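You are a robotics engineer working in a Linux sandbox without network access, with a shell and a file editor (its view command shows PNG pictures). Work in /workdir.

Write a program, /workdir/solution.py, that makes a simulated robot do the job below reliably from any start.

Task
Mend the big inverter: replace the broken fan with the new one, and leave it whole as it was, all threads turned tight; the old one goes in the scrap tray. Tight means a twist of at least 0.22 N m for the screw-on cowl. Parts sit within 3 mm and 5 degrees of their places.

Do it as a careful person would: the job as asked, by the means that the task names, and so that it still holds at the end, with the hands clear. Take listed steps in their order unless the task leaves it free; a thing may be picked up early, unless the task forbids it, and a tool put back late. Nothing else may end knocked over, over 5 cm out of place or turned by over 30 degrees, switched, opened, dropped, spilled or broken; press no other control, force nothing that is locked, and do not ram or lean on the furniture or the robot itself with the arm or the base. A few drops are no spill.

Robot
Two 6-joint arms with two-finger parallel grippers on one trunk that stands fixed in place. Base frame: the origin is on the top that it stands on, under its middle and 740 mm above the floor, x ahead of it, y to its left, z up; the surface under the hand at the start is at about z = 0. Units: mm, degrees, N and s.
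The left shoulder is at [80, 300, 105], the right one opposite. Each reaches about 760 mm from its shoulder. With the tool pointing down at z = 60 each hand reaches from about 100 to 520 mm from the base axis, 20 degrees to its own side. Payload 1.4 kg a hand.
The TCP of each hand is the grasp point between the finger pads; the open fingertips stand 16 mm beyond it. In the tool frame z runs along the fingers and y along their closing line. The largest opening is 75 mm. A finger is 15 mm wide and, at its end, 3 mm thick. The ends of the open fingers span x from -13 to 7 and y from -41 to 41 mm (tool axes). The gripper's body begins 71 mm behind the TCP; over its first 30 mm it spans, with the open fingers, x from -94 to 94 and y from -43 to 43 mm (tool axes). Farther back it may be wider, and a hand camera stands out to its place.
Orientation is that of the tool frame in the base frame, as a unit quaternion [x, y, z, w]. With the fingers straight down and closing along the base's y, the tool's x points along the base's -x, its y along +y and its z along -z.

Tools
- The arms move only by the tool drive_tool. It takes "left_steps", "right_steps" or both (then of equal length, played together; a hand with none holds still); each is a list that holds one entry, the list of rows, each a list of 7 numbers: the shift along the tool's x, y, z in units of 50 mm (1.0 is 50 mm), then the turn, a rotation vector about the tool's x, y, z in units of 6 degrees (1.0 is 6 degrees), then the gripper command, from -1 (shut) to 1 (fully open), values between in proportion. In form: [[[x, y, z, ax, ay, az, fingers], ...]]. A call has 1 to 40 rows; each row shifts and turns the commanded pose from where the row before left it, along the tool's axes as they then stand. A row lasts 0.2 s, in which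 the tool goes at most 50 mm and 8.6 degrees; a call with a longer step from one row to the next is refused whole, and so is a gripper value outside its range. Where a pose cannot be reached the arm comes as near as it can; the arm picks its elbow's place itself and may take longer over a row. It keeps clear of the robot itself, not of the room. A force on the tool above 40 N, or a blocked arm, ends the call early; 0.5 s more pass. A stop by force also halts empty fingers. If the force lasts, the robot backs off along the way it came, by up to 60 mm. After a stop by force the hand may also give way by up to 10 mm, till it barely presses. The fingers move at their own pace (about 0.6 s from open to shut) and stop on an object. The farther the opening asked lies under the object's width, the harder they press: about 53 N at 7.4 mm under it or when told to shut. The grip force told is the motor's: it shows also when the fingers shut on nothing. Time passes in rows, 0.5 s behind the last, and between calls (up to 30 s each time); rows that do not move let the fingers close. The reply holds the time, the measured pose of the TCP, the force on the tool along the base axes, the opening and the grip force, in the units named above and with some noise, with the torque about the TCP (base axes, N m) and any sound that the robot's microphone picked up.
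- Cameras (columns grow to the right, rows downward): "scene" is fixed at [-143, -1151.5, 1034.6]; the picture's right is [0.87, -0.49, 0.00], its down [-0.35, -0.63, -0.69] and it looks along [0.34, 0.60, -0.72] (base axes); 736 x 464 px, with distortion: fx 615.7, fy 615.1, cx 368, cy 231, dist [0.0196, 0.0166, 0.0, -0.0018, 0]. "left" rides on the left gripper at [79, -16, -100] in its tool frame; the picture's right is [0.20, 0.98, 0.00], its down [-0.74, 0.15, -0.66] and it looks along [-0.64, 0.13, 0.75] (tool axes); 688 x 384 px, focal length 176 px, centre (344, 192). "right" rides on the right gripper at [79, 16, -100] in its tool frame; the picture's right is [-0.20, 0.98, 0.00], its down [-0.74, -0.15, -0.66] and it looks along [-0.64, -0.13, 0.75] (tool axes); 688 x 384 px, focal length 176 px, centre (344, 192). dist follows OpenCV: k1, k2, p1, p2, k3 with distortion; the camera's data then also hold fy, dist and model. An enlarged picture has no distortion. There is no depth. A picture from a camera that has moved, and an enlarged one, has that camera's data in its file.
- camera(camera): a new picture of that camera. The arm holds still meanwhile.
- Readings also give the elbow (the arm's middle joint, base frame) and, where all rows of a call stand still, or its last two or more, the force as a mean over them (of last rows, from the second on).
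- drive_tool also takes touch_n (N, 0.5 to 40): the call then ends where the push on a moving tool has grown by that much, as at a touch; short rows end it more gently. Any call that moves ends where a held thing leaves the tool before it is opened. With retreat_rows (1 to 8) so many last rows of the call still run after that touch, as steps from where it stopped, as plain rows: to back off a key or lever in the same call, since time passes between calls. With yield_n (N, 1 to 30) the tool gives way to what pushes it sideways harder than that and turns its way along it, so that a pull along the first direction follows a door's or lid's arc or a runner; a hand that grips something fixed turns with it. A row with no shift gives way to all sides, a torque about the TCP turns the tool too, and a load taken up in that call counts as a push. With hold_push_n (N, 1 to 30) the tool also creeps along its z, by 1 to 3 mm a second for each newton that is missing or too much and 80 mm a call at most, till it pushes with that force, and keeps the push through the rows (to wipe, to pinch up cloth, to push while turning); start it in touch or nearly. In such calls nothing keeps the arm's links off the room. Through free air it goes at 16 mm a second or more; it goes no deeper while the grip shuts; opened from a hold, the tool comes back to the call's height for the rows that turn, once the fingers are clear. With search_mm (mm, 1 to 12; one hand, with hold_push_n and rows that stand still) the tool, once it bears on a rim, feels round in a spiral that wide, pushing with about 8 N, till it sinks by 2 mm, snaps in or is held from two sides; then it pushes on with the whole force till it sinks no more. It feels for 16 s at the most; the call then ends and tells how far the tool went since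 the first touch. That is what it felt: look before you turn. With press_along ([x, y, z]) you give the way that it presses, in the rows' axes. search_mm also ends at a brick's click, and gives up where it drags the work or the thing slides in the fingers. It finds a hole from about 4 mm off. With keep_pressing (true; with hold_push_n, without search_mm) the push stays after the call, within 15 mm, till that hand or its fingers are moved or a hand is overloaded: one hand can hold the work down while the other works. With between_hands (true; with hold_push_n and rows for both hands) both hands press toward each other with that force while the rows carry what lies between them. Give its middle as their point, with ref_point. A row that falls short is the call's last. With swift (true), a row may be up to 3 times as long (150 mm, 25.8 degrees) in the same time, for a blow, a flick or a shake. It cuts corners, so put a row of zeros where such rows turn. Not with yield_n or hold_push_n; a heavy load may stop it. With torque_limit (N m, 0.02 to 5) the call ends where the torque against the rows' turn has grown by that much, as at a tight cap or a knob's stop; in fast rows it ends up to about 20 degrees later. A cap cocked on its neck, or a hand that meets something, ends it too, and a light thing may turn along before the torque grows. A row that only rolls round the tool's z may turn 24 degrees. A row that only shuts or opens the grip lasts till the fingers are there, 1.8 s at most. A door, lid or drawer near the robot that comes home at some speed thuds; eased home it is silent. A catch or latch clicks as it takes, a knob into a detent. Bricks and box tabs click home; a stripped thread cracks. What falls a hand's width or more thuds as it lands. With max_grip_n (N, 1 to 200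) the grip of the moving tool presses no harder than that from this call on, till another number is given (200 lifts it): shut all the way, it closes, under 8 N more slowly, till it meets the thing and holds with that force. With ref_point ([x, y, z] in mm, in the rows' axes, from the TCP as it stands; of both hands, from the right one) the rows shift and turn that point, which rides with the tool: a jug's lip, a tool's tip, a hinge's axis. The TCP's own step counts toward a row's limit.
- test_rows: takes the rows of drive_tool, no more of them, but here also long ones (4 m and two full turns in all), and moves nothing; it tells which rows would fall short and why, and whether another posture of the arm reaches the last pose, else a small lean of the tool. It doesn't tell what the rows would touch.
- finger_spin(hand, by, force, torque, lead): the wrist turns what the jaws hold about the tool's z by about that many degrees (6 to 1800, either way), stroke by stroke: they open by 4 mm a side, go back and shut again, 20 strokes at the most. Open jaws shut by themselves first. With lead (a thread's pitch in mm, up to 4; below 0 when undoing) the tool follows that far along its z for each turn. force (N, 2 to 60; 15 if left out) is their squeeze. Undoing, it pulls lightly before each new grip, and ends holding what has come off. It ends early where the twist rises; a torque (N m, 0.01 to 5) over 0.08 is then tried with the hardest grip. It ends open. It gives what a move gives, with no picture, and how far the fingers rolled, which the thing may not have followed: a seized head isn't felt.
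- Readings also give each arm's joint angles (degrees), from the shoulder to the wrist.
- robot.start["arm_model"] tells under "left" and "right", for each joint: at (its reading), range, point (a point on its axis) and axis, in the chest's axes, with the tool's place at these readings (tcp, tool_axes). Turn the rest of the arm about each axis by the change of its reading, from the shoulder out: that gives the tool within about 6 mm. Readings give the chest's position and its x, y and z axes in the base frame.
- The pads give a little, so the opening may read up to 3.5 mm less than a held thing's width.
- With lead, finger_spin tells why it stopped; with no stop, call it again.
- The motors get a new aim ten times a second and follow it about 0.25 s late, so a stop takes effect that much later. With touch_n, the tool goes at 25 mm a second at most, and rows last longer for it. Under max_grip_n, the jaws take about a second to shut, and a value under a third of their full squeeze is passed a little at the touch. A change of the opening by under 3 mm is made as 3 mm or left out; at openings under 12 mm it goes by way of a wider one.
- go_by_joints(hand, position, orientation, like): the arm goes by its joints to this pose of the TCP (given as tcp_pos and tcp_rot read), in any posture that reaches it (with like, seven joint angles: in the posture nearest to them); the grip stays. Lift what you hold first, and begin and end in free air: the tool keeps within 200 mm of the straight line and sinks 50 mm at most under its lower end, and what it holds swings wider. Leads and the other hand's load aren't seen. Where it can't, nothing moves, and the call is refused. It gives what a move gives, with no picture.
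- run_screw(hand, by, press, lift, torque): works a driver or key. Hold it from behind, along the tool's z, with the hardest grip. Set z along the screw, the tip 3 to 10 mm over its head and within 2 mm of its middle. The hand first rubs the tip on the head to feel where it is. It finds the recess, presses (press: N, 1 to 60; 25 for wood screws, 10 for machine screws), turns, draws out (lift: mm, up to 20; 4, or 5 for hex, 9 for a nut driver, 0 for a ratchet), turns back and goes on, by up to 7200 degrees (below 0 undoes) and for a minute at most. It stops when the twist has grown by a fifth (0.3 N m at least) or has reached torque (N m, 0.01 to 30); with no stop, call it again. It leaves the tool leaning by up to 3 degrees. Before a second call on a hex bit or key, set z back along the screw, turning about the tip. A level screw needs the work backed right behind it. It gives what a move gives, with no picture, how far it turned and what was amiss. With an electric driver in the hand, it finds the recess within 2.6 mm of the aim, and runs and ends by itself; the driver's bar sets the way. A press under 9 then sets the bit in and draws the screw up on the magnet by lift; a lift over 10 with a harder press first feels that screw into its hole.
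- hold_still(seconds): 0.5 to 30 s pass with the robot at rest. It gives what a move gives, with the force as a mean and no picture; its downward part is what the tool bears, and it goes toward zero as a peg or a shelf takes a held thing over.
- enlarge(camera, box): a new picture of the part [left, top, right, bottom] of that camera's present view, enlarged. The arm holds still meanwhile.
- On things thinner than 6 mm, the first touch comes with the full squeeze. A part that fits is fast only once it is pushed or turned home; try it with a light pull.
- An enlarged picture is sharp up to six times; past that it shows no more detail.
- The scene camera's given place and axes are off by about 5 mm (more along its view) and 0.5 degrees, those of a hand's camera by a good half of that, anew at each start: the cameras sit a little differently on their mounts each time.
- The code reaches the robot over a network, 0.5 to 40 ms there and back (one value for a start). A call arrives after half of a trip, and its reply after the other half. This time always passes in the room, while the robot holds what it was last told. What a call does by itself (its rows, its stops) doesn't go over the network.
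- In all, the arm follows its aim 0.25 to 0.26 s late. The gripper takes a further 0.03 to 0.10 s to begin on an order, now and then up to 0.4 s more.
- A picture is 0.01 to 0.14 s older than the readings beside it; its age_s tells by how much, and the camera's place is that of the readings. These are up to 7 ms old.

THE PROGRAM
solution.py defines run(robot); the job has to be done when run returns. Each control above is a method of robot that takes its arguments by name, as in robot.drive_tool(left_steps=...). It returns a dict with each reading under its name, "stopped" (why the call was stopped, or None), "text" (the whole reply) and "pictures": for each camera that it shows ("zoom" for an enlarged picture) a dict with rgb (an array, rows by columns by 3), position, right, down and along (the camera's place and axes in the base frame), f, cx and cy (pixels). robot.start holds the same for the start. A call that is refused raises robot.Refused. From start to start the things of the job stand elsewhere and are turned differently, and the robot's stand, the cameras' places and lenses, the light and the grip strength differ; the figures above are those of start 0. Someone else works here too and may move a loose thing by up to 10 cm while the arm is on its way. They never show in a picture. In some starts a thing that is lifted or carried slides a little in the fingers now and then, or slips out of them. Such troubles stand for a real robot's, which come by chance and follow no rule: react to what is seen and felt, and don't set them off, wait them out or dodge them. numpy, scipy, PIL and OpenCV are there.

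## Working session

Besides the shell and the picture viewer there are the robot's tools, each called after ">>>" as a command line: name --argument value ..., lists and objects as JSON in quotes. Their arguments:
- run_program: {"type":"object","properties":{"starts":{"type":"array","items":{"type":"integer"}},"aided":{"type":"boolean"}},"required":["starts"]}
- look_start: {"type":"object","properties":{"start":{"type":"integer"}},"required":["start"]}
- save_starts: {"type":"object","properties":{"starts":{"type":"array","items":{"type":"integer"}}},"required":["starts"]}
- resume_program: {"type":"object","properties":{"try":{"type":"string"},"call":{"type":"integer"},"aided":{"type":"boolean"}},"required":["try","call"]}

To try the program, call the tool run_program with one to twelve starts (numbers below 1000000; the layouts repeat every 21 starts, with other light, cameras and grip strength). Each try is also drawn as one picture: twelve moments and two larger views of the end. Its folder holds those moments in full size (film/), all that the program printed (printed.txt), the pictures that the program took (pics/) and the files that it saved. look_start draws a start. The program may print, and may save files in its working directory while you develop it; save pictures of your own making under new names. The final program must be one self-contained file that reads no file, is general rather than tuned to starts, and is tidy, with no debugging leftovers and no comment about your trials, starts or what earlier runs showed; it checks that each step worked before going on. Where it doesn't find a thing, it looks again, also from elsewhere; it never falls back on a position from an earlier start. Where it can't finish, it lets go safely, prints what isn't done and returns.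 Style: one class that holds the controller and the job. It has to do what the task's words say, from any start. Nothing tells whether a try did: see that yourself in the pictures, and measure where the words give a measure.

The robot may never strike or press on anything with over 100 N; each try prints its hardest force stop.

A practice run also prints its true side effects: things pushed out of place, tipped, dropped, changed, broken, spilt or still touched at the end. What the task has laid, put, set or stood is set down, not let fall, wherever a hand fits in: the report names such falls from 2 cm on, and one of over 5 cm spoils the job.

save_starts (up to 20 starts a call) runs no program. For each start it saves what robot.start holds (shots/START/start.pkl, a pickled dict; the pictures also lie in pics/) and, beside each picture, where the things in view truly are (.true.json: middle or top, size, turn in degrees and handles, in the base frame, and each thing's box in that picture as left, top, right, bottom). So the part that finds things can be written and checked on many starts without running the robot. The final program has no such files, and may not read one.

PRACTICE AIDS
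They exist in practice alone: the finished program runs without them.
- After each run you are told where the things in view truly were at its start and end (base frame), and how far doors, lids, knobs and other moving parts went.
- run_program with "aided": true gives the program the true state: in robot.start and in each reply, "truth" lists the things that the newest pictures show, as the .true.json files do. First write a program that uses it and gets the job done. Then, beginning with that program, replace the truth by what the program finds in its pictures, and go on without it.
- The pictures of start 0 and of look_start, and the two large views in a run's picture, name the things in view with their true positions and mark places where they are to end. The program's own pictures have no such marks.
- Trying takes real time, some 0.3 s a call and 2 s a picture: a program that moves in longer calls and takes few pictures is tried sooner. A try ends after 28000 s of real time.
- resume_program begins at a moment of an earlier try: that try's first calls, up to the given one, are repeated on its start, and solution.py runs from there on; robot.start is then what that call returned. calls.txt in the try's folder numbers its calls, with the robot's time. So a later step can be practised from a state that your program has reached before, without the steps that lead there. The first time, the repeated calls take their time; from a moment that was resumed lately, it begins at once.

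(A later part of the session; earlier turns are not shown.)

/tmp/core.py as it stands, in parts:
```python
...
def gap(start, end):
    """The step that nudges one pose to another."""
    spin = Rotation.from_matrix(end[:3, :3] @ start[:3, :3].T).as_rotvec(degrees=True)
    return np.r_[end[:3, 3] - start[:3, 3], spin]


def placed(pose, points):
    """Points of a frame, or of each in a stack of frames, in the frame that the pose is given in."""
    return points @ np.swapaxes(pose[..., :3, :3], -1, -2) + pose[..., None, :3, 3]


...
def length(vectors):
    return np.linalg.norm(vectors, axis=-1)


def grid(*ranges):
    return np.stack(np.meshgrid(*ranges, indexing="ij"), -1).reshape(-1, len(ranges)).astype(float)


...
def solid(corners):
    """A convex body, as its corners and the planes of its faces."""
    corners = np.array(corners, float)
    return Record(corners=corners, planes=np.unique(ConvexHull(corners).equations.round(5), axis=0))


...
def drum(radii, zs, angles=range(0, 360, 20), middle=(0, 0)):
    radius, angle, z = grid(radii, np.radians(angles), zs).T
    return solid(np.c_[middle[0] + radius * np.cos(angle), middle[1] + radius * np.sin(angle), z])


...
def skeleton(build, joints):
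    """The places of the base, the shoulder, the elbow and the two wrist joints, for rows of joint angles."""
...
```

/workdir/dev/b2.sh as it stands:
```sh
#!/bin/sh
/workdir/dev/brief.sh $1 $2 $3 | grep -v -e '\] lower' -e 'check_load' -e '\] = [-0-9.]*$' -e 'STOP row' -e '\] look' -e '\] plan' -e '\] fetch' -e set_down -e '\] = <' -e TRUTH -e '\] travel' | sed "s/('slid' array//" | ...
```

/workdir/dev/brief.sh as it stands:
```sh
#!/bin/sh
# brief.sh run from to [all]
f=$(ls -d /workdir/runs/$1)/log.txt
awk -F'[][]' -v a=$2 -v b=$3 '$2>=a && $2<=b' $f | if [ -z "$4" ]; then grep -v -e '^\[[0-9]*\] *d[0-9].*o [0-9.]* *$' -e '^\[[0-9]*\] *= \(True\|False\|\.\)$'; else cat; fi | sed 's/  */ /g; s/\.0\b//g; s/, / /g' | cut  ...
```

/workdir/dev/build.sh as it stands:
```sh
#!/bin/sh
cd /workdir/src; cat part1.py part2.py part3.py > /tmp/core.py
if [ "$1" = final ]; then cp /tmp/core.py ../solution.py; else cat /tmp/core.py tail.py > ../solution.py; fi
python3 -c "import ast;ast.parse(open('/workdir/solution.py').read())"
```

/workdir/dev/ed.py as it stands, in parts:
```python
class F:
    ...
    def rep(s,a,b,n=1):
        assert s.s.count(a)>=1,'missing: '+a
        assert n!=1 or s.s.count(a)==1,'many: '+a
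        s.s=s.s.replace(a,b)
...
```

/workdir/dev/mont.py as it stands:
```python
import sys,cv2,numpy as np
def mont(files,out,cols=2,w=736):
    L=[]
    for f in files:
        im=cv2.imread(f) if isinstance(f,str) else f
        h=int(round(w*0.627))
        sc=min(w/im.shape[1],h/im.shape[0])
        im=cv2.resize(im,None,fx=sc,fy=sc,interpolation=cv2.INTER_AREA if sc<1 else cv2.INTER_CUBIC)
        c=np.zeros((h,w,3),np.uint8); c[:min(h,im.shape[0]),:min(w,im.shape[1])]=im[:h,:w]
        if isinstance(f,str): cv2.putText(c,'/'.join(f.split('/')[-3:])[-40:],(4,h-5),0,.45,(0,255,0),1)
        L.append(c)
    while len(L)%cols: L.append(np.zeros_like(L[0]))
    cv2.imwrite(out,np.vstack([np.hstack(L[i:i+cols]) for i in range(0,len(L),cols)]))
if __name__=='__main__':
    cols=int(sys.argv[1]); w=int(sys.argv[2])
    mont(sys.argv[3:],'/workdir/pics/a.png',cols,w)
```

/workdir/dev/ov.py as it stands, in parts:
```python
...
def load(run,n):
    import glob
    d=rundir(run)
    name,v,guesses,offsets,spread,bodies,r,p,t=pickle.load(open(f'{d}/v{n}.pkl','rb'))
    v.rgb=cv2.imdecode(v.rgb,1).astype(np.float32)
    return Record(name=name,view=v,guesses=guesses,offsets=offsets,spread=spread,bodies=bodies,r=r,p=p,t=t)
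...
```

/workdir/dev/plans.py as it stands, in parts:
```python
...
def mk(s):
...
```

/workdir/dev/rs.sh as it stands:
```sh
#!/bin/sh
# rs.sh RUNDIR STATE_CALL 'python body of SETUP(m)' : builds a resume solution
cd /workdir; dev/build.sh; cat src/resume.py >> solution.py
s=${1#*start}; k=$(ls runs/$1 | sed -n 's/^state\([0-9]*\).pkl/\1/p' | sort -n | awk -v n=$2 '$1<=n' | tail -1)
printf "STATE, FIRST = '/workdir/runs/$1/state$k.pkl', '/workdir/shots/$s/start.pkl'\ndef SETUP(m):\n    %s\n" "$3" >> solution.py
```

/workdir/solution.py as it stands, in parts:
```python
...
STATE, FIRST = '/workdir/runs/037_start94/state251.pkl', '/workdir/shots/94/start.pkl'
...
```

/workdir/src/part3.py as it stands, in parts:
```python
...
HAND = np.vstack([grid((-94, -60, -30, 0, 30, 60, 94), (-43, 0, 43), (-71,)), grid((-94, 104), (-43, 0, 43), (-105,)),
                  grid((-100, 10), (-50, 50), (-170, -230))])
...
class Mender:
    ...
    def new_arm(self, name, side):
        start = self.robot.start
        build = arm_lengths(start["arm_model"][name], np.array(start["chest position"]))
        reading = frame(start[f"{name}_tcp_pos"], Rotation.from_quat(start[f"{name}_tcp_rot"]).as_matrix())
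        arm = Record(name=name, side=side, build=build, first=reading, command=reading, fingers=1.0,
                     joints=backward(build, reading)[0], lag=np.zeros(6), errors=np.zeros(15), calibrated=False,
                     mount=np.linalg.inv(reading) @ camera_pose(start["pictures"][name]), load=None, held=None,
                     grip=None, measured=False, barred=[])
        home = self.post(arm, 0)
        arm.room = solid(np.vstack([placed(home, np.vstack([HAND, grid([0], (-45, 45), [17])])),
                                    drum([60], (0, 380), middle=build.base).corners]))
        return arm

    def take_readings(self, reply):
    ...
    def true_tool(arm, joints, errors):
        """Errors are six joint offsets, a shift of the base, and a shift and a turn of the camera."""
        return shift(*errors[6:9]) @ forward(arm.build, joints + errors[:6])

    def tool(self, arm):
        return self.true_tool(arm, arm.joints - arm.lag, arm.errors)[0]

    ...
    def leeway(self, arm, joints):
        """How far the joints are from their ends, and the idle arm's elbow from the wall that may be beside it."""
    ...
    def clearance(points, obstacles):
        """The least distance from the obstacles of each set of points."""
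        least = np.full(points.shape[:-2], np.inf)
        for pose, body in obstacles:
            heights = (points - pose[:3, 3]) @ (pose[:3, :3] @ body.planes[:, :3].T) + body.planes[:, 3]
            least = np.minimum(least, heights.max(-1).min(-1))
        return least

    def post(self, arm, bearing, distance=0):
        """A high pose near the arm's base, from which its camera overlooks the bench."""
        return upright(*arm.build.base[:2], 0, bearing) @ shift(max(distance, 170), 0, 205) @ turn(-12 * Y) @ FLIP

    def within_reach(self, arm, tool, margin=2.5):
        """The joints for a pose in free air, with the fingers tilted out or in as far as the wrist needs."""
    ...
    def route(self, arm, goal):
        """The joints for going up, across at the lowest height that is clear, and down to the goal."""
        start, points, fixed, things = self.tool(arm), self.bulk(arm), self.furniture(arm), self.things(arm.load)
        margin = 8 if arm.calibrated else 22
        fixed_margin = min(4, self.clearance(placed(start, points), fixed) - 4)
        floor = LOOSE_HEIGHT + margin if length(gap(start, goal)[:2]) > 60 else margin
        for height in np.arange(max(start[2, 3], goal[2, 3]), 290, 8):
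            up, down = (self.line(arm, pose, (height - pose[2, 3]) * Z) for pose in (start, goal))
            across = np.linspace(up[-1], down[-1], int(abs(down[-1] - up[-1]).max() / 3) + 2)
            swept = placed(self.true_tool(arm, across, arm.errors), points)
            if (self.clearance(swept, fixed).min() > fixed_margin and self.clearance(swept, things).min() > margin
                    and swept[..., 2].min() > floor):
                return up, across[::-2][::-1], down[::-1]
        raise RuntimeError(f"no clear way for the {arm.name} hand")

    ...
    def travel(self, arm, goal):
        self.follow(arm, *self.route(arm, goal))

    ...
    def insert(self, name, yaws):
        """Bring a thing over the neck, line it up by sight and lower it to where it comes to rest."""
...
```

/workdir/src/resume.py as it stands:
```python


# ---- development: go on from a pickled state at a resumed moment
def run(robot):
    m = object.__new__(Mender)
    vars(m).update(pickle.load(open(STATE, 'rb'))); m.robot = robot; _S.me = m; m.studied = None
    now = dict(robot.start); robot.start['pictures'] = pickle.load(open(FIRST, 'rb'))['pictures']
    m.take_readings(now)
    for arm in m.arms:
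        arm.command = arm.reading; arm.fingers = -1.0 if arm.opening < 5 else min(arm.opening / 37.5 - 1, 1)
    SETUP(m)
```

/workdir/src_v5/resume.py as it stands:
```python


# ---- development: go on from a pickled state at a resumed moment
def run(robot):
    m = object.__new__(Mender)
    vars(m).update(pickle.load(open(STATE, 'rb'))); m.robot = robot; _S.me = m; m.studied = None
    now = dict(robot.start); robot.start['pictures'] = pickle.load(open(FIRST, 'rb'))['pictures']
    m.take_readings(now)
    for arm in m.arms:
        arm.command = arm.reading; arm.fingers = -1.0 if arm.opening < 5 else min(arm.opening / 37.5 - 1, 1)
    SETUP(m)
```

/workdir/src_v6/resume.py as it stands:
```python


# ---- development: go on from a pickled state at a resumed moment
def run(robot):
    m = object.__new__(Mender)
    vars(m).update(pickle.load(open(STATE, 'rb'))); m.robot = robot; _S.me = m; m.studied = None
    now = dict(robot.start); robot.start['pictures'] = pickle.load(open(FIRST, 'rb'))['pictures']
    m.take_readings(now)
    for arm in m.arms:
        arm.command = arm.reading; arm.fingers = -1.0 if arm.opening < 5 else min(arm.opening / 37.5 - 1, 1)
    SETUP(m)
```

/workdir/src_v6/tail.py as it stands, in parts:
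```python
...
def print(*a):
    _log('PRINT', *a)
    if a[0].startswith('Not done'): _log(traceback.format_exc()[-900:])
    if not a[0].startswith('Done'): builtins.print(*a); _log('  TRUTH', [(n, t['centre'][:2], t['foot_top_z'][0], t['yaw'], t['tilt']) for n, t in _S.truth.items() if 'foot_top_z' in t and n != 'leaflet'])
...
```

```bash
cd /workdir && grep -o "right hand out of reach.*" runs/046_start94/log.txt | cut -c1-300 | head -3; dev/brief.sh 037_start94 252 274 all | cut -c1-150; python3 dev/mont.py 2 640 runs/046_start94/film/00*.png runs/046_start94/film/11*.png
```

```text
right hand out of reach, approached as far as the arm can: row 5 (row 5: the arm can't take that pose from this posture; short by 7.0 mm and 1.0 degrees)"]
right hand out of reach, approached as far as the arm can: row 4 (row 4: the arm would meet the other arm; short by 7.0 mm and 1.0 degrees)']
right hand out of reach, approached as far as the arm can: row 1 (row 1: the arm would meet the other arm; short by 8.0 mm and 2.0 degrees)']
[252] d1 <424.4 -478 93.5 y-72.1 l11.3> e [ 0.5 -0.8 -3.2 0.1 0.2 -0. ] F [-1.6 -0.3 -2.6] Tz -0.01 o 29.9 
[252] approach right <307.5 184.4 44.2 y94.9 l30> [ 0. 0. 32.]
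[254] d1 <426.2 -479 100.1 y-72.1 l11.6> e [ 1.6 -1.4 -1.3 -0.3 -0.4 -0. ] F [-4.7 2.5 -3.4] Tz 0.01 o 29.9 
[255] d31 <309.3 181.9 105.6 y93.5 l30.3> e [-0.1 -1.6 4.2 0.4 0.1 -1. ] F [-5.7 -7.9 -3.7] Tz -0.05 o 29.9 
[256] d2 <305.9 178.5 75 y93.6 l29.1> e [-3.3 -5. -1.3 -1. 0.6 -0.6] F [5 9.4 1.4] Tz -0.06 o 29.9 
[257] d1 <309.3 185.2 79.7 y95.1 l30.7> e [ 1.4 1. 3.7 0.8 -0.4 0. ] F [1.3 1.8 2.1] Tz -0.07 o 29.9 
[258] d1 <309.6 188.2 78.6 y95.4 l30.9> e [ 1.5 4. 2.6 1. -0.6 0.2] F [-5.4 -8.9 -2.4] Tz -0.03 o 29.9 
[259] d1 <307.5 184.6 75.4 y95.1 l29.9> e [ 0.3 0.1 -0.8 -0.1 -0. 0.2] F [-5 -7.5 -2.7] Tz -0.04 o 29.9 
[259] = True
[259] look right new fan 22
[260] v41 new fan OK <302.7 190.2 7.2 y-85.6 l0.6> 0.96 114 truth ([299 188] 0 -85 0)
[260] = True
[261] d1 <303.6 182.2 74.7 y95.1 l29.4> e [-0.3 -2.1 -4.9 -1.2 0.2 0.8] F [5.6 9.1 1.5] Tz 0.04 o 29.9 
[262] d1 <302.1 182.5 78.9 y94 l30.3> e [-1.5 -2. -0.4 -0.2 0.4 -0.1] F [5.1 8 1.7] Tz 0.01 o 29.9 
[262] lower right <303.2 184.8 51.3 y94.3 l30.5>
[263] d2 <302.2 185.2 78.1 y94.1 l31> e [-0.7 0.4 4.7 0.4 -0.1 -0.3] F [1.4 3.9 1.7] Tz 0.01 o 29.9 
[264] d3 <302 184.8 67.8 y94 l30.7> e [-0.9 -0.1 -0.1 0.2 0.3 -0.2] F [3.1 4.6 1] Tz 0.01 o 29.9 
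[265] d2 <302.1 185.1 62.2 y94 l30.7> e [ 0.1 -0.2 -0.2 0.1 0.1 -0.3] F [2 4.2 2.2] Tz -0.02 o 29.9 
[266] d2 <301.9 184.7 57.5 y94 l30.6> e [-1.4 0. 0.7 0. 0.3 -0.2] F [1.9 3.6 1.2] Tz -0.06 o 29.9 
[267] d2 <302.5 185.8 53.9 y94 l30.7> e [-0. 0.7 2.6 0.2 0.1 -0.2] F [-0.8 1.1 1.4] Tz -0.05 o 29.9 
[267] = 2.53
[268] d1 <302.1 184.8 50.4 y94.2 l30.5> e [-1.5 0.1 -0.9 -0. 0.2 -0. ] F [0.2 3.9 1.7] Tz 0.03 o 29.9 
[268] clasp right new fan grip(w12 c7 phi30)
[269] d1 <302.7 185.7 50.2 y94.5 l30.7> e [-0.3 0.8 -1.1 0.1 -0. 0.1] F [-5.6 -8.2 0.2] Tz -0.03 o 11.2 
[270] d4 <304.6 189.1 62.5 y94.8 l31.3> e [ 2. 3.3 0.4 0.7 -0.3 0.1] F [-5.3 -8.9 -3.2] Tz -0.05 o 11.2 
[271] d6 <306.2 191.9 105.8 y95.1 l32> e [ 0.7 3.2 1.4 0.7 -0.5 0.1] F [-1 -0.9 0.2] Tz 0 o 0 STOP row 6 the held thing left the tool; the comma 
[271] find_fallen right
[272] d1 <305.7 191.1 104.2 y95 l31.7> e [-0.4 -0.9 -1.7 -0.3 0.2 -0. ] F [2.8 5.1 2.7] Tz 0.03 o 74.9 
[273] d12 <304.8 188.9 185.6 y98.3 l38.7> e [-0.1 -2.5 -4.5 -1. 0.2 -0. ] F [3.7 7.6 2.4] Tz -0.04 o 74.9 
[273] search new fan
[274] study new fan [306.2 197. 0. ]
[274] approach right <306.2 197 113 y63.6 l12>
```

View /workdir/pics/a.png

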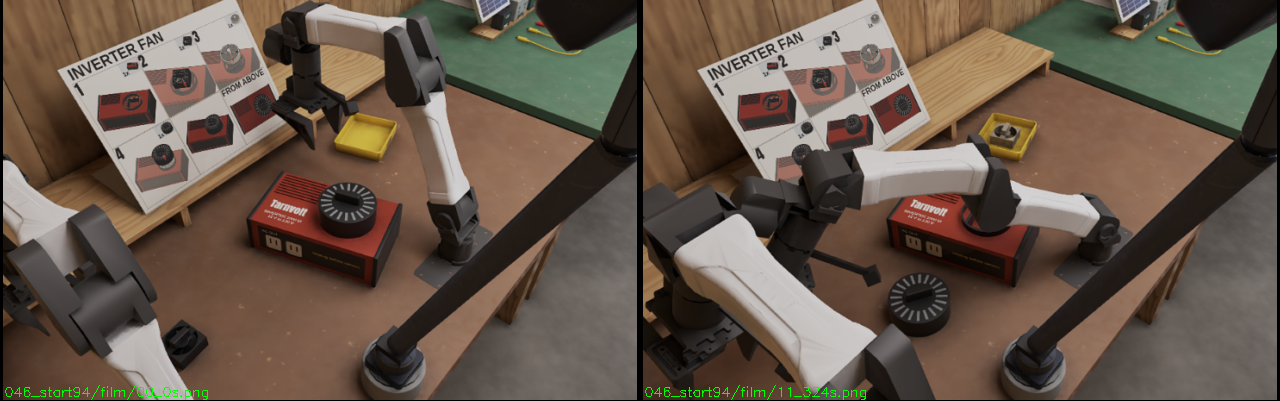

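```bash
cd /workdir && cat dev/plans.py | head -40; python3 dev/plans.py > /tmp/plans_before.txt 2>&1; cat /tmp/plans_before.txt | cut -c1-200
```

```text
import sys,pickle,json,glob,time; sys.path.insert(0,'/workdir/dev')
from ov import *
def mk(s):
    m=Mender(Record(start=pickle.load(open(f'/workdir/shots/{s}/start.pkl','rb')))); T={}
    for f in glob.glob(f'/workdir/shots/{s}/pics/*.true.json')+glob.glob(f'/workdir/shots/{s}/*.true.json'):
        d=json.load(open(f))
        for t in (d if isinstance(d,list) else d.get('things',d)): T[t['name']]=t
    c=T['screw-on cowl']['centre']; m.poses['inverter']=upright(*c[:2],0,T['big inverter']['yaw'])
    m.main=m.arms[int(c[1]<0)]
    for n in('new fan','tray'): t=T[TN.get(n,n)]; m.poses[n]=upright(*t['centre'][:2],0,t['yaw'])
    for a in m.arms: a.lag=np.zeros(6)
    return m
if __name__=='__main__':
  for s in range(21):
    m=mk(s); out=[str(s)]; t0=time.time()
    for n in('cowl','filter'):
        m.poses[n]=m.poses['inverter']@shift(0,0,MODELS[n].seat); sp=m.free_spots(n); g,i=m.choose(m.main,n,sp,7,m.poses[n],usual_grips(MODELS[n])) or (None,None)
        if g is None: out.append(n+' NONE'); continue
        m.poses[n]=sp[i][0]; out.append(f'{n} {sp[i][0][0,3]:.0f},{sp[i][0][1,3]:.0f}')
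    m.poses['old fan']=m.poses['inverter']@shift(0,0,55)
    for n,goals in(('old fan',m.tray_places()),('new fan',m.seats('new fan',[(0,0),(180,0)]))):
        try:
            a,g,stop=m.plan(n,goals); out.append(f'| {n} {"main" if a is m.main else "OTHER"} tilt{180-lean(g.pose):.0f} {"" if stop is None else "via %.0f,%.0f"%tuple(stop[:2,3])}')
        except RuntimeError as e: out.append(str(e))
    print(*out,f'{time.time()-t0:.1f}s')
0 cowl 405,-503 filter 130,-128 | old fan main tilt10  | new fan main tilt10  0.2s
1 cowl 155,-96 filter 205,-421 | old fan main tilt10  | new fan main tilt10  0.2s
2 cowl 255,-400 filter 230,50 | old fan main tilt10  | new fan main tilt30  0.2s
3 cowl 405,-597 filter 155,-472 | old fan main tilt10  | new fan main tilt10  0.2s
4 cowl 255,-372 filter 430,-372 | old fan main tilt10  | new fan main tilt30  0.2s
5 cowl 430,-494 filter 155,-469 | old fan main tilt10  | new fan main tilt10  0.2s
6 cowl 430,-506 filter 155,-56 | old fan main tilt10  | new fan main tilt10  0.2s
7 cowl 255,-13 filter 405,-363 | old fan main tilt10  | new fan main tilt10  0.2s
8 cowl 255,-422 filter 430,-147 | old fan main tilt10  | new fan main tilt30  0.2s
9 cowl 405,-419 filter 155,-144 | old fan main tilt10  | new fan main tilt10  0.3s
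10 cowl 230,30 filter 355,-320 | old fan main tilt10  | new fan main tilt30  0.2s
11 cowl 380,76 filter 230,376 | old fan main tilt30  | new fan main tilt0 via 230,201 0.3s
12 cowl 430,-446 filter 280,-421 | old fan main tilt10  | new fan main tilt10  0.3s
13 cowl 405,-473 filter 155,-123 | old fan main tilt10  | new fan main tilt10  0.2s
14 cowl 155,-121 filter 255,-396 | old fan main tilt10  | new fan main tilt30  0.2s
15 cowl 230,-194 filter 230,-394 | old fan main tilt10  | new fan main tilt10  0.2s
16 cowl 230,135 filter 430,85 | old fan main tilt10  | new fan main tilt10  0.2s
17 cowl 180,-87 filter 230,63 | old fan main tilt10  | new fan OTHER tilt10 via 355,163 0.4s
18 cowl 355,-473 filter 180,-448 | old fan main tilt10  | new fan main tilt10  0.2s
19 cowl 430,-524 filter 180,-449 | old fan main tilt10  | new fan main tilt10  0.2s
20 cowl 130,-484 filter 180,-209 | old fan main tilt10  | new fan main tilt10  0.2s
```

```bash
cd /workdir && cat > /tmp/e1.py <<'EOF'
import sys; sys.path.insert(0,'/workdir/dev')
from ed import F
with F('part3.py') as f:
    f.rep('''        home = self.post(arm, 0)
        arm.room = solid(np.vstack([placed(home, np.vstack([HAND, grid([0], (-45, 45), [17])])),
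                                    drum([60], (0, 380), middle=build.base).corners]))
''','''        arm.home = self.post(arm, 14 * side)
        arm.room = solid(np.vstack([placed(arm.home, np.vstack([HAND, grid([0], (-45, 45), [17])])),
                                    drum([45], (0, 380), middle=build.base).corners]))
        arm.room.planes[:, 3] -= 20
''')
    f.rep('''        home = self.post(arm, 0)
        if length(gap(self.tool(arm), home)[:3]) > 30:
            self.travel(arm, home)
''','''        if length(gap(self.tool(arm), arm.home)[:3]) > 15:
            self.travel(arm, arm.home)
''')
    f.rep('''            if (self.clearance(swept, fixed).min() > fixed_margin and self.clearance(swept, things).min() > margin
                    and swept[..., 2].min() > floor):
''','''            sinking = placed(self.true_tool(arm, down, arm.errors), HAND)
            if (min(self.clearance(part, fixed).min() for part in (swept, sinking)) > fixed_margin
                    and self.clearance(swept, things).min() > margin and swept[..., 2].min() > floor):
''')
EOF
python3 /tmp/e1.py && dev/build.sh && python3 dev/plans.py > /tmp/plans_after.txt 2>&1; diff <(sed 's/ [0-9.]*s$//' /tmp/plans_before.txt) <(sed 's/ [0-9.]*s$//' /tmp/plans_after.txt); python3 - <<'EOF'
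import sys; sys.path.insert(0,'/workdir/dev')
from plans import *
for s in (0,11):
    m=mk(s)
    for a in m.arms:
        q=m.within_reach(a,a.home); print(a.name,q.round(1),m.leeway(a,q[None]).round(1), placed(a.home,HAND)[:,1].min().round(),placed(a.home,HAND)[:,1].max().round(), skeleton(a.build,q)[2].round())
EOF
```

```text
left [ 14.  -21.7 102.5  85.2  90.    0. ] [2.8] 269.0 405.0 [[-15. 281. 350.]]
right [-14.  -21.7 102.5  85.2  90.    0. ] [2.8] -405.0 -270.0 [[ -15. -281.  350.]]
left [ 14.  -21.7 102.4  85.3  90.    0. ] [2.7] 269.0 405.0 [[-15. 281. 350.]]
right [-14.  -21.7 102.4  85.3  90.   -0. ] [2.7] -405.0 -270.0 [[ -15. -281.  350.]]
```

```bash
cd /workdir && sed -i 's/self.post(arm, 14 \* side)/self.post(arm, 12 * side)/; s/arm.home)\[:3\]) > 15/arm.home)[:3]) > 20/' src/part3.py && python3 - <<'EOF'
import re
p='/workdir/src/resume.py'; s=open(p).read()
s=s.replace("    m.take_readings(now)\n","    for arm in m.arms:\n        m.robot.start, keep = pickle.load(open(FIRST, 'rb')), m.robot.start\n        new = m.new_arm(arm.name, arm.side); arm.home, arm.room = new.home, new.room; m.robot.start = keep\n    m.take_readings(now)\n")
open(p,'w').write(s)
EOF
dev/rs.sh 037_start94 273 "m.fallen={'new fan'}; m.poses['new fan']=frame([306,197,0]); m.search('new fan'); m.attempt(m.fit_new_fan); m.withdraw()"
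```

```text
(no output)
```

>>> resume_program --try "037_start94" --call 273 --aided true

```text
start 94: the program ran to its end; ended at 479 s after 138 calls; force stops 0; side effects: none; picture: runs/047_start94/film.png
truly, at the start (base frame, mm): big inverter middle [277.0, -156.0, 49.0], turned -162.0 degrees; new fan middle [299.0, 188.0, 21.0], turned -85.0 degrees; screw-on cowl middle [234.0, -170.0, 118.0], turned -162.0 degrees; mend scrap top [422.0, -478.0, 4.0], turned -72.0 degrees; scrap tray middle [422.0, -478.0, 15.0], turned -72.0 degrees; leaflet middle [646.0, -137.0, 203.0], turned -89.0 degrees
truly, at the end (base frame, mm): big inverter middle [277.0, -156.0, 49.0], turned -162.0 degrees; dust filter middle [356.0, -321.0, 17.0], turned 151.0 degrees; new fan middle [234.0, -170.0, 76.0], turned 18.0 degrees; screw-on cowl middle [227.0, 26.0, 32.0], turned -119.0 degrees; broken fan middle [424.0, -478.0, 25.0], turned 108.0 degrees; mend scrap top [422.0, -478.0, 4.0], turned -72.0 degrees; scrap tray middle [422.0, -478.0, 15.0], turned -72.0 degrees
```

```bash
cd /workdir && dev/b2.sh 047_start94 0 400 170 | head -60
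```

```text
[0] search new fan
[1] study new fan [306. 197. 0.]
[2] approach right <306 197 113 y63.7 l12>
[9] t1 new fan OK [322. 204.9 29.2] lean 1 axis [-0. -0. 1.] truth ([318 202 21] 0)
[9] v2 new fan OK <322.1 205.2 8.6 y-73.9 l0.8> 0.93 123 truth ([318 202] 0 -73 0)
[9] STEP fit_new_fan real 20s
[9] insert new fan ((0 0) (180 0))
[9] = (left grip(w12 c1 phi10) <330 129.6 0 y-30 l0>)
[13] calibrate left new fan
[14] approach left <298.5 213.7 109 y-19.9 l20>
[20] v3 new fan OK <320.2 203.1 -6.6 y-72.5 l0.5> 0.88 117 truth ([318 202] 0 -73 0)
[20] errors [ 0. -0. -0. -0.3 0.3 -0.1 -1.4 1.1 0.1 -1.5 -0.7 -5.7 0. -0. 0. ] tips [ 1.6 0.7 15.8] rms [0 0 0 0.02 0.01 0] <319.4 201.3 0 y-72.5 l0>
[20] approach left <319.4 201.3 83 y29.2 l20>
[24] v4 new fan OK <322 201.5 -0.7 y-73 l1.2> 0.84 112 truth ([318 202] 0 -73 0)
[24] errors [ 0. -0. 0. -0.2 0.5 2. -0.7 -0.2 0.8 -1.4 -0.7 -5.7 -0. -0. -0. ] tips [ 1.6 0.7 15.8] rms [0.28 0.4 0.26 0.56 0.05 0.23] <319.8 202.3 0 y-74.8 l0>
[24] approach left <319.8 202.3 83 y-70.6 l20>
[29] v5 new fan OK <318.6 201.1 0.7 y-74.9 l0.7> 0.91 108 truth ([318 202] 0 -73 0)
[29] errors [ 0. 0.1 -0. -0.5 0.7 2.3 -2.3 0.3 0.3 -1.3 -0.7 -5.9 -0. 0. 0. ] tips [ 1.6 0.7 15.8] rms [0.22 0.55 0.46 0.51 0.19 0.19] <319.2 200.9 0 y-75.2 l0>
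[29] approach left <297.9 257.2 91 y-35.9 l20>
[35] v6 new fan OK <318.3 201.1 0.3 y-74.9 l0.6> 0.90 114 truth ([318 202] 0 -73 0)
[35] errors [ 0. 0. -0.1 -0.5 0.8 2. -2.2 0.9 -0.1 -1.3 -0.8 -5.9 -0.1 0. -0. ] tips [ 1.6 0.7 15.8] rms [0.39 0.45 0.46 0.51 0.17 0.2] <318.9 200.9 0 y-74.8 l0>
[35] approach left <322.2 167.5 81 y-10.9 l20>
[40] v7 new fan OK <321.2 201.2 0.2 y-74.8 l0.4> 0.90 110 truth ([318 202] 0 -73 0)
[40] errors [-0. 0.2 0.1 -0.7 0.8 1.6 -3. 1. 0.9 -1.3 -0.9 -5.9 -0.2 0.1 -0.1] tips [ 1.6 0.7 15.8] rms [0.81 0.33 0.43 0.5 0.17 0.18] <319.1 201.1 0 y-74.3 l0>
[40] = (left grip(w12 c1 phi10) <330 129.6 0 y-30 l0>)
[41] approach left <318.6 202.8 45.3 y-74.3 l10> [ 0. 0. 32.]
[46] v8 new fan OK <317.8 200.2 0.3 y-74.5 l0.5> 0.94 105 truth ([318 202] 0 -73 0)
[52] clasp left new fan grip(w12 c1 phi10)
[56] v9 new fan OK <323.4 197.5 47 y-74.4 l0.2> 0.84 83 ([-0.2 0.  -0.  -0.2 -0.2 -0.4])) truth ([322 200] 46 -73 0)
[56] approach left <329.5 129.9 44.6 y-30.4 l9.9> [ 0. 0. 72.]
[61] v10 new fan OK <327.6 128.5 71.1 y-30.8 l0.8> 0.90 89 ([-0.1 0.1 0.1 -0.1 -0.3 0.1])) truth ([327 130] 70 -29 0)
[61] put left <330 129.6 0 y-30 l0>
[80] v11 new fan OK <329.3 128.6 2 y-30 l0.4> 0.91 111 truth ([330 131] 0 -29 0)
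[80] = (right grip(w36 c9 phi20) None)
[84] approach right <327.9 125.8 46.9 y59.9 l19.6> [ 0.2 0.1 32. ]
[91] v12 new fan OK <334.5 133.5 8.2 y-29.6 l0.8> 0.92 109 truth ([330 131] 0 -29 0)
[98] clasp right new fan grip(w36 c9 phi20)
[102] v13 new fan OK <340.1 140.1 66.3 y-29.6 l3.4> 0.87 79 ([-0.7 0.4 0.  -0.3 -0.1 0.2])) truth ([336 137] 58 -29 3)
[102] approach right <237.1 -172.2 103 y107.4 l20.5> [ 0. 0. 50.]
[107] v14 new fan OK <238.1 -169.9 107 y18 l0.5> 0.78 71 ([-0.1 0.  0.2 -0.4 -0.1 -0.1])) truth ([236 -170] 105 18 1)
[108] v15 inverter OK <235.4 -170 1.1 y-162.7 l0.3> 0.97 115 truth ([277 -156] 0 -162 0)
[130] = right
[135] STEP <lambda> real 195s
[135] STEP <lambda> real 195s
```

```bash
cd /workdir; dev/rs.sh 037_start98 166 "m.fallen={'cowl'}; m.poses['cowl']=frame([125,-160,0]); m.search('cowl'); m.attempt(m.remove_cowl); m.withdraw()"
```

```text
(no output)
```

>>> resume_program --try "037_start98" --call 166 --aided true

```text
start 98: the program ran to its end; ended at 864 s after 293 calls; force stops 0; side effects: none; picture: runs/048_start98/film.png
truly, at the start (base frame, mm): big inverter middle [358.0, -151.0, 49.0], turned -91.0 degrees; new fan middle [298.0, 196.0, 21.0], turned 77.0 degrees; screw-on cowl middle [358.0, -196.0, 118.0], turned -91.0 degrees; mend scrap top [365.0, -539.0, 4.0], turned -119.0 degrees; scrap tray middle [365.0, -539.0, 15.0], turned -119.0 degrees; leaflet middle [657.0, -87.0, 203.0], turned -93.0 degrees
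truly, at the end (base frame, mm): big inverter middle [358.0, -151.0, 49.0], turned -91.0 degrees; dust filter middle [358.0, -196.0, 102.0], turned -91.0 degrees; new fan middle [298.0, 196.0, 21.0], turned 77.0 degrees; screw-on cowl middle [154.0, -151.0, 32.0], turned 61.0 degrees; mend scrap top [365.0, -539.0, 4.0], turned -119.0 degrees; scrap tray middle [365.0, -539.0, 15.0], turned -119.0 degrees
Setback: the right arm met something.
```

```bash
cd /workdir && dev/b2.sh 048_start98 0 400 170 | grep -v -e 'approach' | head -70
```

```text
[0] search cowl
[1] study cowl [ 125. -160. 0.]
[6] t1 cowl OK [ 124. -160.5 41.4] lean 147 axis [-0.3 -0.4 -0.8] truth ([121 -166 37] 148)
[9] t2 cowl OK [ 122.5 -160.1 41.1] lean 148 axis [-0.3 -0.4 -0.9] truth ([121 -166 37] 148)
[9] STEP remove_cowl real 379s
[9] = (right grip(w4 c35 phi155) <230 -396 64 y150 l0>)
[15] t3 cowl OK [ 122.3 -163.3 40.3] lean 147 axis [-0.3 -0.4 -0.8] truth ([121 -166 37] 148)
[21] clasp right cowl grip(w4 c35 phi155)
[25] v4 cowl FAIL <145.4 -136.2 125.2 y129.5 l13.3> 0.00 0 ([-10.6 -0.  -18.1 -0.  -20.  -0. ])) truth ([127 -161] 11 173 149)
[30] v5 cowl FAIL <229.3 -395 155.4 y150.1 l19.6> 0.00 0 ([-10.6 -0.  -18.1 -0.  -20.  -0. ])) truth ([229 -399] 67 -160 179)
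[30] put right <230 -396 64 y150 l0>
[50] t6 cowl OK [ 232. -393.2 34.5] lean 179 axis [-0. 0. -1.] truth ([233 -396 32] 180)
[50] = (right grip(w38.72 c35 phi113) <180 41.4 31.5 y154.7 l35>)
[52] test right hand would fall short: row 24 26 28 (row 24: the arm would meet the robot's body; short by 4 mm and 0 degrees; no clear posture reaches the last pose from
[52] = (right grip(w38.72 c35 phi113) <180 91.4 31.5 y154.7 l35>)
[66] t7 cowl OK [ 233.8 -394.7 35.3] lean 179 axis [-0. -0. -1.] truth ([233 -396 32] 180)
[72] clasp right cowl grip(w38.72 c35 phi113)
[76] v8 cowl FAIL <234.4 -423.6 111.5 y131.8 l10.6> 0.00 0 ([-19.3 -0.  -15.6 -0.  -20.  -0. ])) truth ([235 -404] 34 -154 180)
[85] v9 cowl FAIL <162.3 76.1 102.8 y175 l38.4> 0.00 0 ([-19.3 -0.  -15.6 -0.  -20.  -0. ])) truth ([178 105] 63 -85 36)
[85] put right <180 91.4 31.5 y154.7 l35>
[106] v10 cowl FAIL <199.6 115.2 5.3 y155.5 l0> 0.23 28 truth ([176 82] -4 -88 23)
[106] search cowl
[107] study cowl [180. 104. 0.]
[113] t11 cowl FAIL truth ([178 181 32] 155)
[117] t12 cowl FAIL truth ([178 181 32] 155)
[117] study cowl [152. 100. 0.]
[122] t13 cowl FAIL truth ([178 181 32] 155)
[126] t14 cowl FAIL truth ([178 181 32] 155)
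[127] study cowl [ 356. -184. 88.]
[132] t15 cowl OK [ 381.9 -194.3 52.9] lean 138 axis [ 0.7 0.1 -0.7] truth ([178 181 32] 155)
[136] t16 cowl OK [ 361.6 -191.2 59. ] lean 171 axis [-0.1 0.1 -1. ] truth ([178 181 32] 155)
[136] study cowl [380. 44. 0.]
[143] t17 cowl FAIL truth ([178 181 32] 155)
[149] t18 cowl FAIL truth ([178 181 32] 155)
[153] study cowl [188. 200. 0.]
[160] t19 cowl OK [181.4 185.6 39.7] lean 154 axis [-0.4 0.1 -0.9] truth ([178 181 32] 155)
[165] t20 cowl OK [183. 187.3 39.3] lean 154 axis [-0.4 0.1 -0.9] truth ([178 181 32] 155)
[165] = (right grip(w38.72 c35 phi113) <180 91.4 31.1 y-0 l35>)
[186] t21 cowl OK [184.5 189.6 37.7] lean 154 axis [-0.4 0.1 -0.9] truth ([178 181 32] 155)
[196] clasp right cowl grip(w38.72 c35 phi113)
[200] v22 cowl FAIL <211.4 163.6 92.2 y-50.2 l19.1> 0.00 0 ([-19.1 -0.  -15.9 0.  -20.  0. ])) truth ([176 176] -3 85 151)
[206] v23 cowl FAIL <121 70.8 106.7 y45.9 l34.8> 0.00 0 ([-19.1 -0.  -15.9 0.  -20.  0. ])) truth ([130 104] 63 96 37)
[206] put right <130 91.4 31.5 y25.3 l35>
[227] v24 cowl FAIL <132.5 111.9 5.7 y35.6 l0.4> 0.28 33 truth ([129 36] -1 93 34)
[227] search cowl
[228] study cowl [130. 104. 0.]
[231] PRINT Setback: the right arm met something.
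[231] = (right grip(w48 c7 phi10) None)
[238] t25 cowl FAIL truth ([133 34 32] 0)
[238] search cowl (0 88)
[239] study cowl [130. 104. 0.]
[243] t26 cowl FAIL truth ([133 34 32] 0)
[248] t27 cowl FAIL truth ([133 34 32] 0)
[248] study cowl [136. 48. 0.]
[252] t28 cowl OK [135.7 39.6 36.8] lean 2 axis [ 0. -0. 1.] truth ([133 34 32] 0)
[252] v29 cowl OK <135.2 39.8 5.6 y-90.5 l1.2> 0.83 130 truth ([133 34] 0 90 0)
[252] = (right grip(w14 c1 phi10) None)
[259] v30 cowl OK <134.5 39 5.2 y89.6 l1.1> 0.87 125 truth ([133 34] 0 90 0)
[265] clasp right cowl grip(w14 c1 phi10)
[269] v31 cowl OK <133.2 44.6 43.7 y89.8 l1.6> 0.85 104 ([-0.2 0.2 0.2 -0.1 0.1 -0. ])) truth ([132 40] 38 90 0)
[275] v32 cowl OK <154.6 -143.4 61.5 y60 l1.8> 0.90 113 ([ 0.2 0.  9.7 -0.1 -1.6 -0.1])) truth ([152 -148] 57 60 2)
[275] put right <155 -146 0 y60 l0>
[291] v33 cowl OK <154 -146.4 2.5 y60.1 l0.8> 0.86 132 truth ([154 -151] 0 61 0)
[291] STEP <lambda> real 1079s
[291] STEP <lambda> real 1079s
```

```bash
cd /workdir && dev/brief.sh 048_start98 101 112 all | cut -c1-150;  dev/brief.sh 048_start98 222 232 all | cut -c1-150; ls runs/048_start98/pics | tr '\n' ' ' | sed 's/[0-9]*_[a-z]*.json//g'
```

```text
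[101] d4 <159 75 76.3 y-179.8 l80.9> e [-0.9 2. 19.5 4.4 -1.3 0.4] F [-0.1 -1.8 2.6] Tz 0.06 o 37.7 ["right hand out of reach approached as far as the
[101] = -0.52
[102] d5 <159.4 74.9 78 y-179.9 l80.9> e [ 1. -0.2 1.9 -0.1 -0.4 -0.2] F [-0.1 0.2 -2.7] Tz 0.02 o 37.7 
[103] d1 <159.3 74.2 73.8 y-179.7 l80.1> e [ 1.6 -0.9 -2.5 -0.8 0.1 -0.3] F [-0.1 -2.7 5.8] Tz 0.18 o 67.3 
[104] d6 <152.9 59.8 69.6 y-178 l70.1> e [ 13.8 27.3 -2.5 22.2 -11.2 -0.1] F [1.3 -0.3 -5.3] Tz 0.13 o 67.7 ["right hand out of reach approached as fa
[105] d8 <152.3 59.6 70.5 y-177.9 l70.2> e [ 15.7 31.7 -26.9 0.1 -0.1 0. ] F [1 1.7 -4] Tz 0.08 o 67.7 ["right hand out of reach approached as far as 
[105] look right cowl 18
[106] v10 cowl FAIL <199.6 115.2 5.3 y155.5 l0> 0.23 28 truth ([176 82] -4 -88 23)
[106] = False
[106] search cowl
[107] study cowl [180. 104. 0.]
[107] approach right <180 104 155 y73.5 l12>
[109] d6 <151.3 60.9 161.2 y-178 l71.4> e [-0.6 0.9 6.3 1.2 -0.3 -0. ] F [0.6 -0.2 -3.8] Tz 0.04 o 67.7 
[110] d35 <179.1 108 156.1 y74.4 l12.7> e [1.9 3.2 1.3 0.7 0.1 0.7] F [-2.8 -7.3 -3.6] Tz 0.03 o 67.7 
[111] d1 <177.4 102.3 151.8 y73.1 l11> e [-1.3 -2.1 -3.3 -0.9 0.6 -0.4] F [1.3 7.4 1.5] Tz 0.04 o 67.7 
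[112] d1 <178.3 102.8 155.6 y73 l11.7> e [-0.4 -1.6 0.6 -0.3 0.2 -0.5] F [0.5 -1.7 -3.5] Tz -0.02 o 67.7 
[112] = True
[112] look right cowl 25
[222] d4 <131.5 71.8 77.7 y-154.2 l83.7> e [-2.1 2. 18.3 4.1 -2.3 0.8] F [0.2 -1.6 9.2] Tz 0.12 o 37.4 
[222] = -1.52
[223] d5 <131.1 72.2 78.9 y-154.4 l83.7> e [-0.4 0.4 1.3 0.3 -0.4 -0.1] F [1.3 -0.4 0.9] Tz 0.08 o 37.4 
[224] d1 <131.2 70.4 68.6 y-155 l81.9> e [-0.1 -1. -9.1 -2.4 1.1 -0.7] F [1.3 0.4 -0.1] Tz 0.07 o 66.6 
[225] d5 <133.1 41.7 80.4 y-158 l56.6> e [ 3.1 15.7 12.3 3.7 0.3 0.5] F [0.6 1.9 2.3] Tz 0 o 67.7 
[226] d7 <130.4 3.3 86.9 y-160.4 l52.8> e [ -3.2 -10.8 -14.6 -5.1 1.4 -1.1] F [0.5 1.6 -2.4] Tz 0 o 67.7 
[226] look right cowl 18
[227] v24 cowl FAIL <132.5 111.9 5.7 y35.6 l0.4> 0.28 33 truth ([129 36] -1 93 34)
[227] = False
[227] search cowl
[228] study cowl [130. 104. 0.]
[228] approach right <130 104 155 y80.2 l12>
[230] d5 <128 -8.2 111.5 y-163.2 l48.5> e [ -3.2 -10.4 -44.6 -6.5 1.8 -0.9] F [-0.9 -1.2 -0.6] Tz -0.01 o 66.6 STOP row 4 the held thing left the tool
[231] d7 <131.3 2.5 100.5 y-161.3 l52> e [ 0.7 -0.8 -0.1 -0.9 0.1 -0.7] F [-1 0.9 2.8] Tz -0.05 o 66.6 
[231] PRINT Setback: the right arm met something.
[231] TRUTH [('big inverter' [358 -151] 0 -91 0) ('dust filter' [358 -196] 85 -91 0) ('new fan' [298 196] 0 77 0) ('screw-on cowl' [133 34] 0 90 0) ('
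[231] fetch cowl .
[231] plan cowl .
[231] = (right grip(w48 c7 phi10) None)
[232] d1 <132.1 2.9 100.7 y-161.2 l52.1> e [ 1.6 -0.3 0.2 -0.7 -0. -0.6] F [-1.2 -0.3 1.9] Tz -0.06 o 66.6 
[232] approach right <130 102.3 65.3 y90 l10> [ 0. 0. 32.]
 198_zoom.png  199_right.png  204_zoom.png  208_zoom.png  215_zoom.png  226_zoom.png  231_zoom.png  252_zoom.png  269_zoom.png  280_zoom.png  290_zoom.png  312_zoom.png  313_right.png  319_zoom.png  324_zoom.png  329_zoom.png  334_zoom.png  335_scene.png  340_zoom.png  344_zoom.png  352_zoom.png  358_zoom.png  363_right.png  370_zoom.png  375_zoom.png  397_zoom.png  412_zoom.png  418_zoom.png  440_zoom.png  441_right.png  451_zoom.png  452_right.png  456_zoom.png  462_zoom.png  466_zoom.png  473_zoom.png  484_zoom.png  490_zoom.png  506_zoom.png 
```

```bash
cd /workdir && grep -n "rests" src_v2/part1.py src_v3/part1.py src_v4/part1.py | cut -c1-220; grep -h "t[0-9]* cowl OK" runs/0[23][0-9]_start*/log.txt | sed 's/.*truth//' | awk '{print $NF}' | tr -d ')' | sort -n | uniq -c | tr '\n' ';'; echo; grep -l "cowl OK.*, 9[01]\.[0-9])$" runs/0*/log.txt; echo filter; grep -h "t[0-9]* filter OK" runs/0[23][0-9]_start*/log.txt | sed 's/.*truth//' | awk '{print $NF}' | tr -d ')' | sort -n | uniq -c | tr '\n' ';'
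```

```text
src_v4/part1.py:148:def cup_form(radius, top, yaws, rests, marks, *edges):
src_v4/part1.py:151:    Turned over, it lies on its handle and on its rim at one of the rests.
src_v4/part1.py:158:                  turns=range(0, 360, 6), sides=range(0, 360, 30), half=radius, hollow=True, rests=grid([156], rests),
src_v4/part1.py:172:                  rests=[*grid([90], range(0, 360, 90)), *grid([127], (0, 180)), *grid([146], (90, 270))])
     44 0;      3 7;      6 9;      3 10;      3 11;     16 12;      7 13;      7 90;      3 147;      2 148;    100 155;     44 180;
filter
     71 0;      3 8;      6 9;      6 10;     10 11;      7 14;      1 58;     18 90;     24 157;      1 177;     90 180;
```

```bash
cd /workdir && grep -E "cowl .*truth.*, 90\)" runs/0[23][0-9]_start*/log.txt | grep " t[0-9]" | cut -c1-170 | head -12; grep -n "rests\|def resting\|def halfway" src_v3/*.py | cut -c1-200; echo; grep -E "clasp .* filter grip\(w(19|4|16)" runs/0[23][0-9]_start*/log.txt | cut -c1-120
```

```text
runs/036_start86/log.txt:[144]         t22 cowl FAIL truth ([432.0, -401.0, 55.0], 90)
runs/036_start86/log.txt:[147]         t23 cowl FAIL truth ([432.0, -401.0, 55.0], 90)
runs/036_start86/log.txt:[150]         t24 cowl OK [ 371.7 -198.1   56.1] lean 175 axis [-0.   0.1 -1. ] truth ([432.0, -401.0, 55.0], 90)
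runs/036_start86/log.txt:[154]         t25 cowl OK [ 370.7 -193.6   56. ] lean 179 axis [ 0. -0. -1.] truth ([432.0, -401.0, 55.0], 90)
runs/036_start86/log.txt:[159]         t26 cowl OK [ 366.6 -197.8   63.1] lean 174 axis [-0.1 -0.  -1. ] truth ([432.0, -401.0, 55.0], 90)
runs/036_start86/log.txt:[162]         t27 cowl OK [ 368.  -194.2   56.1] lean 177 axis [ 0.  -0.1 -1. ] truth ([432.0, -401.0, 55.0], 90)
runs/036_start86/log.txt:[168]         t28 cowl FAIL truth ([432.0, -401.0, 55.0], 90)
runs/036_start86/log.txt:[171]         t29 cowl FAIL truth ([432.0, -401.0, 55.0], 90)
runs/036_start86/log.txt:[179]         t30 cowl FAIL truth ([432.0, -401.0, 55.0], 90)
runs/036_start86/log.txt:[182]         t31 cowl FAIL truth ([432.0, -401.0, 55.0], 90)
runs/036_start86/log.txt:[185]         t32 cowl FAIL truth ([432.0, -401.0, 55.0], 90)
runs/036_start86/log.txt:[189]         t33 cowl FAIL truth ([432.0, -401.0, 55.0], 90)
src_v3/part3.py:185:    def drive(self, arm, joints, pace=25.0, rests=0, **options):
src_v3/part3.py:188:        rows += [[0.0] * 6 + [arm.fingers]] * rests
src_v3/part3.py:204:    def stay(self, arm, rests=0, **options):
src_v3/part3.py:205:        return self.drive(arm, backward(arm.build, arm.command), rests=rests, **options)
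src_v3/part3.py:298:    def press(self, arm, force, rests=5):
src_v3/part3.py:300:        return self.stay(arm, rests, hold_push_n=force, press_along=down.tolist())
src_v3/part3.py:641:    def halfway_spots(self, name):
src_v3/part3.py:904:            self.twist(-2, rests=3)

runs/026_start50/log.txt:[249]  clasp right filter grip(w4 c35 phi155)
runs/026_start50/log.txt:[310]  clasp right filter grip(w4 c35 phi155)
runs/026_start50/log.txt:[360]  clasp right filter grip(w4 c35 phi155)
runs/026_start50/log.txt:[410]  clasp right filter grip(w4 c35 phi155)
runs/026_start50/log.txt:[484]  clasp right filter grip(w4 c35 phi155)
runs/026_start50/log.txt:[530]  clasp right filter grip(w19 c25 phi90)
runs/026_start50/log.txt:[587]  clasp right filter grip(w19 c25 phi90)
runs/026_start50/log.txt:[649]  clasp right filter grip(w4 c35 phi155)
runs/026_start50/log.txt:[704]  clasp right filter grip(w4 c35 phi155)
runs/026_start50/log.txt:[785]  clasp right filter grip(w4 c35 phi155)
runs/026_start50/log.txt:[814]  clasp right filter grip(w4 c35 phi155)
runs/026_start50/log.txt:[887]  clasp right filter grip(w4 c35 phi155)
runs/026_start50/log.txt:[965]  clasp right filter grip(w19 c25 phi90)
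runs/027_start52/log.txt:[217]  clasp right filter grip(w4 c35 phi155)
runs/027_start52/log.txt:[262]  clasp right filter grip(w19 c25 phi90)
runs/029_start54/log.txt:[260]  clasp right filter grip(w4 c35 phi155)
runs/029_start54/log.txt:[300]  clasp right filter grip(w19 c25 phi90)
runs/035_start77/log.txt:[240]  clasp right filter grip(w4 c35 phi155)
runs/035_start77/log.txt:[271]  clasp right filter grip(w4 c35 phi155)
runs/035_start77/log.txt:[298]  clasp right filter grip(w4 c35 phi155)
runs/035_start77/log.txt:[331]  clasp right filter grip(w4 c35 phi155)
runs/035_start77/log.txt:[361]  clasp right filter grip(w4 c35 phi155)
runs/035_start77/log.txt:[394]  clasp right filter grip(w4 c35 phi155)
runs/035_start80/log.txt:[245]  clasp right filter grip(w4 c35 phi155)
runs/035_start80/log.txt:[275]  clasp right filter grip(w4 c35 phi155)
runs/035_start80/log.txt:[305]  clasp right filter grip(w4 c35 phi155)
runs/035_start80/log.txt:[343]  clasp right filter grip(w4 c35 phi155)
runs/035_start80/log.txt:[358]  clasp right filter grip(w4 c35 phi155)
runs/035_start80/log.txt:[373]  clasp right filter grip(w4 c35 phi155)
runs/036_start86/log.txt:[323]  clasp right filter grip(w4 c35 phi155)
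runs/036_start86/log.txt:[377]  clasp right filter grip(w4 c35 phi155)
runs/036_start86/log.txt:[403]  clasp right filter grip(w4 c35 phi155)
runs/036_start86/log.txt:[429]  clasp right filter grip(w4 c35 phi155)
runs/036_start86/log.txt:[464]  clasp right filter grip(w4 c35 phi155)
runs/036_start86/log.txt:[496]  clasp right filter grip(w4 c35 phi155)
runs/036_start90/log.txt:[323]  clasp right filter grip(w4 c25 phi180)
```

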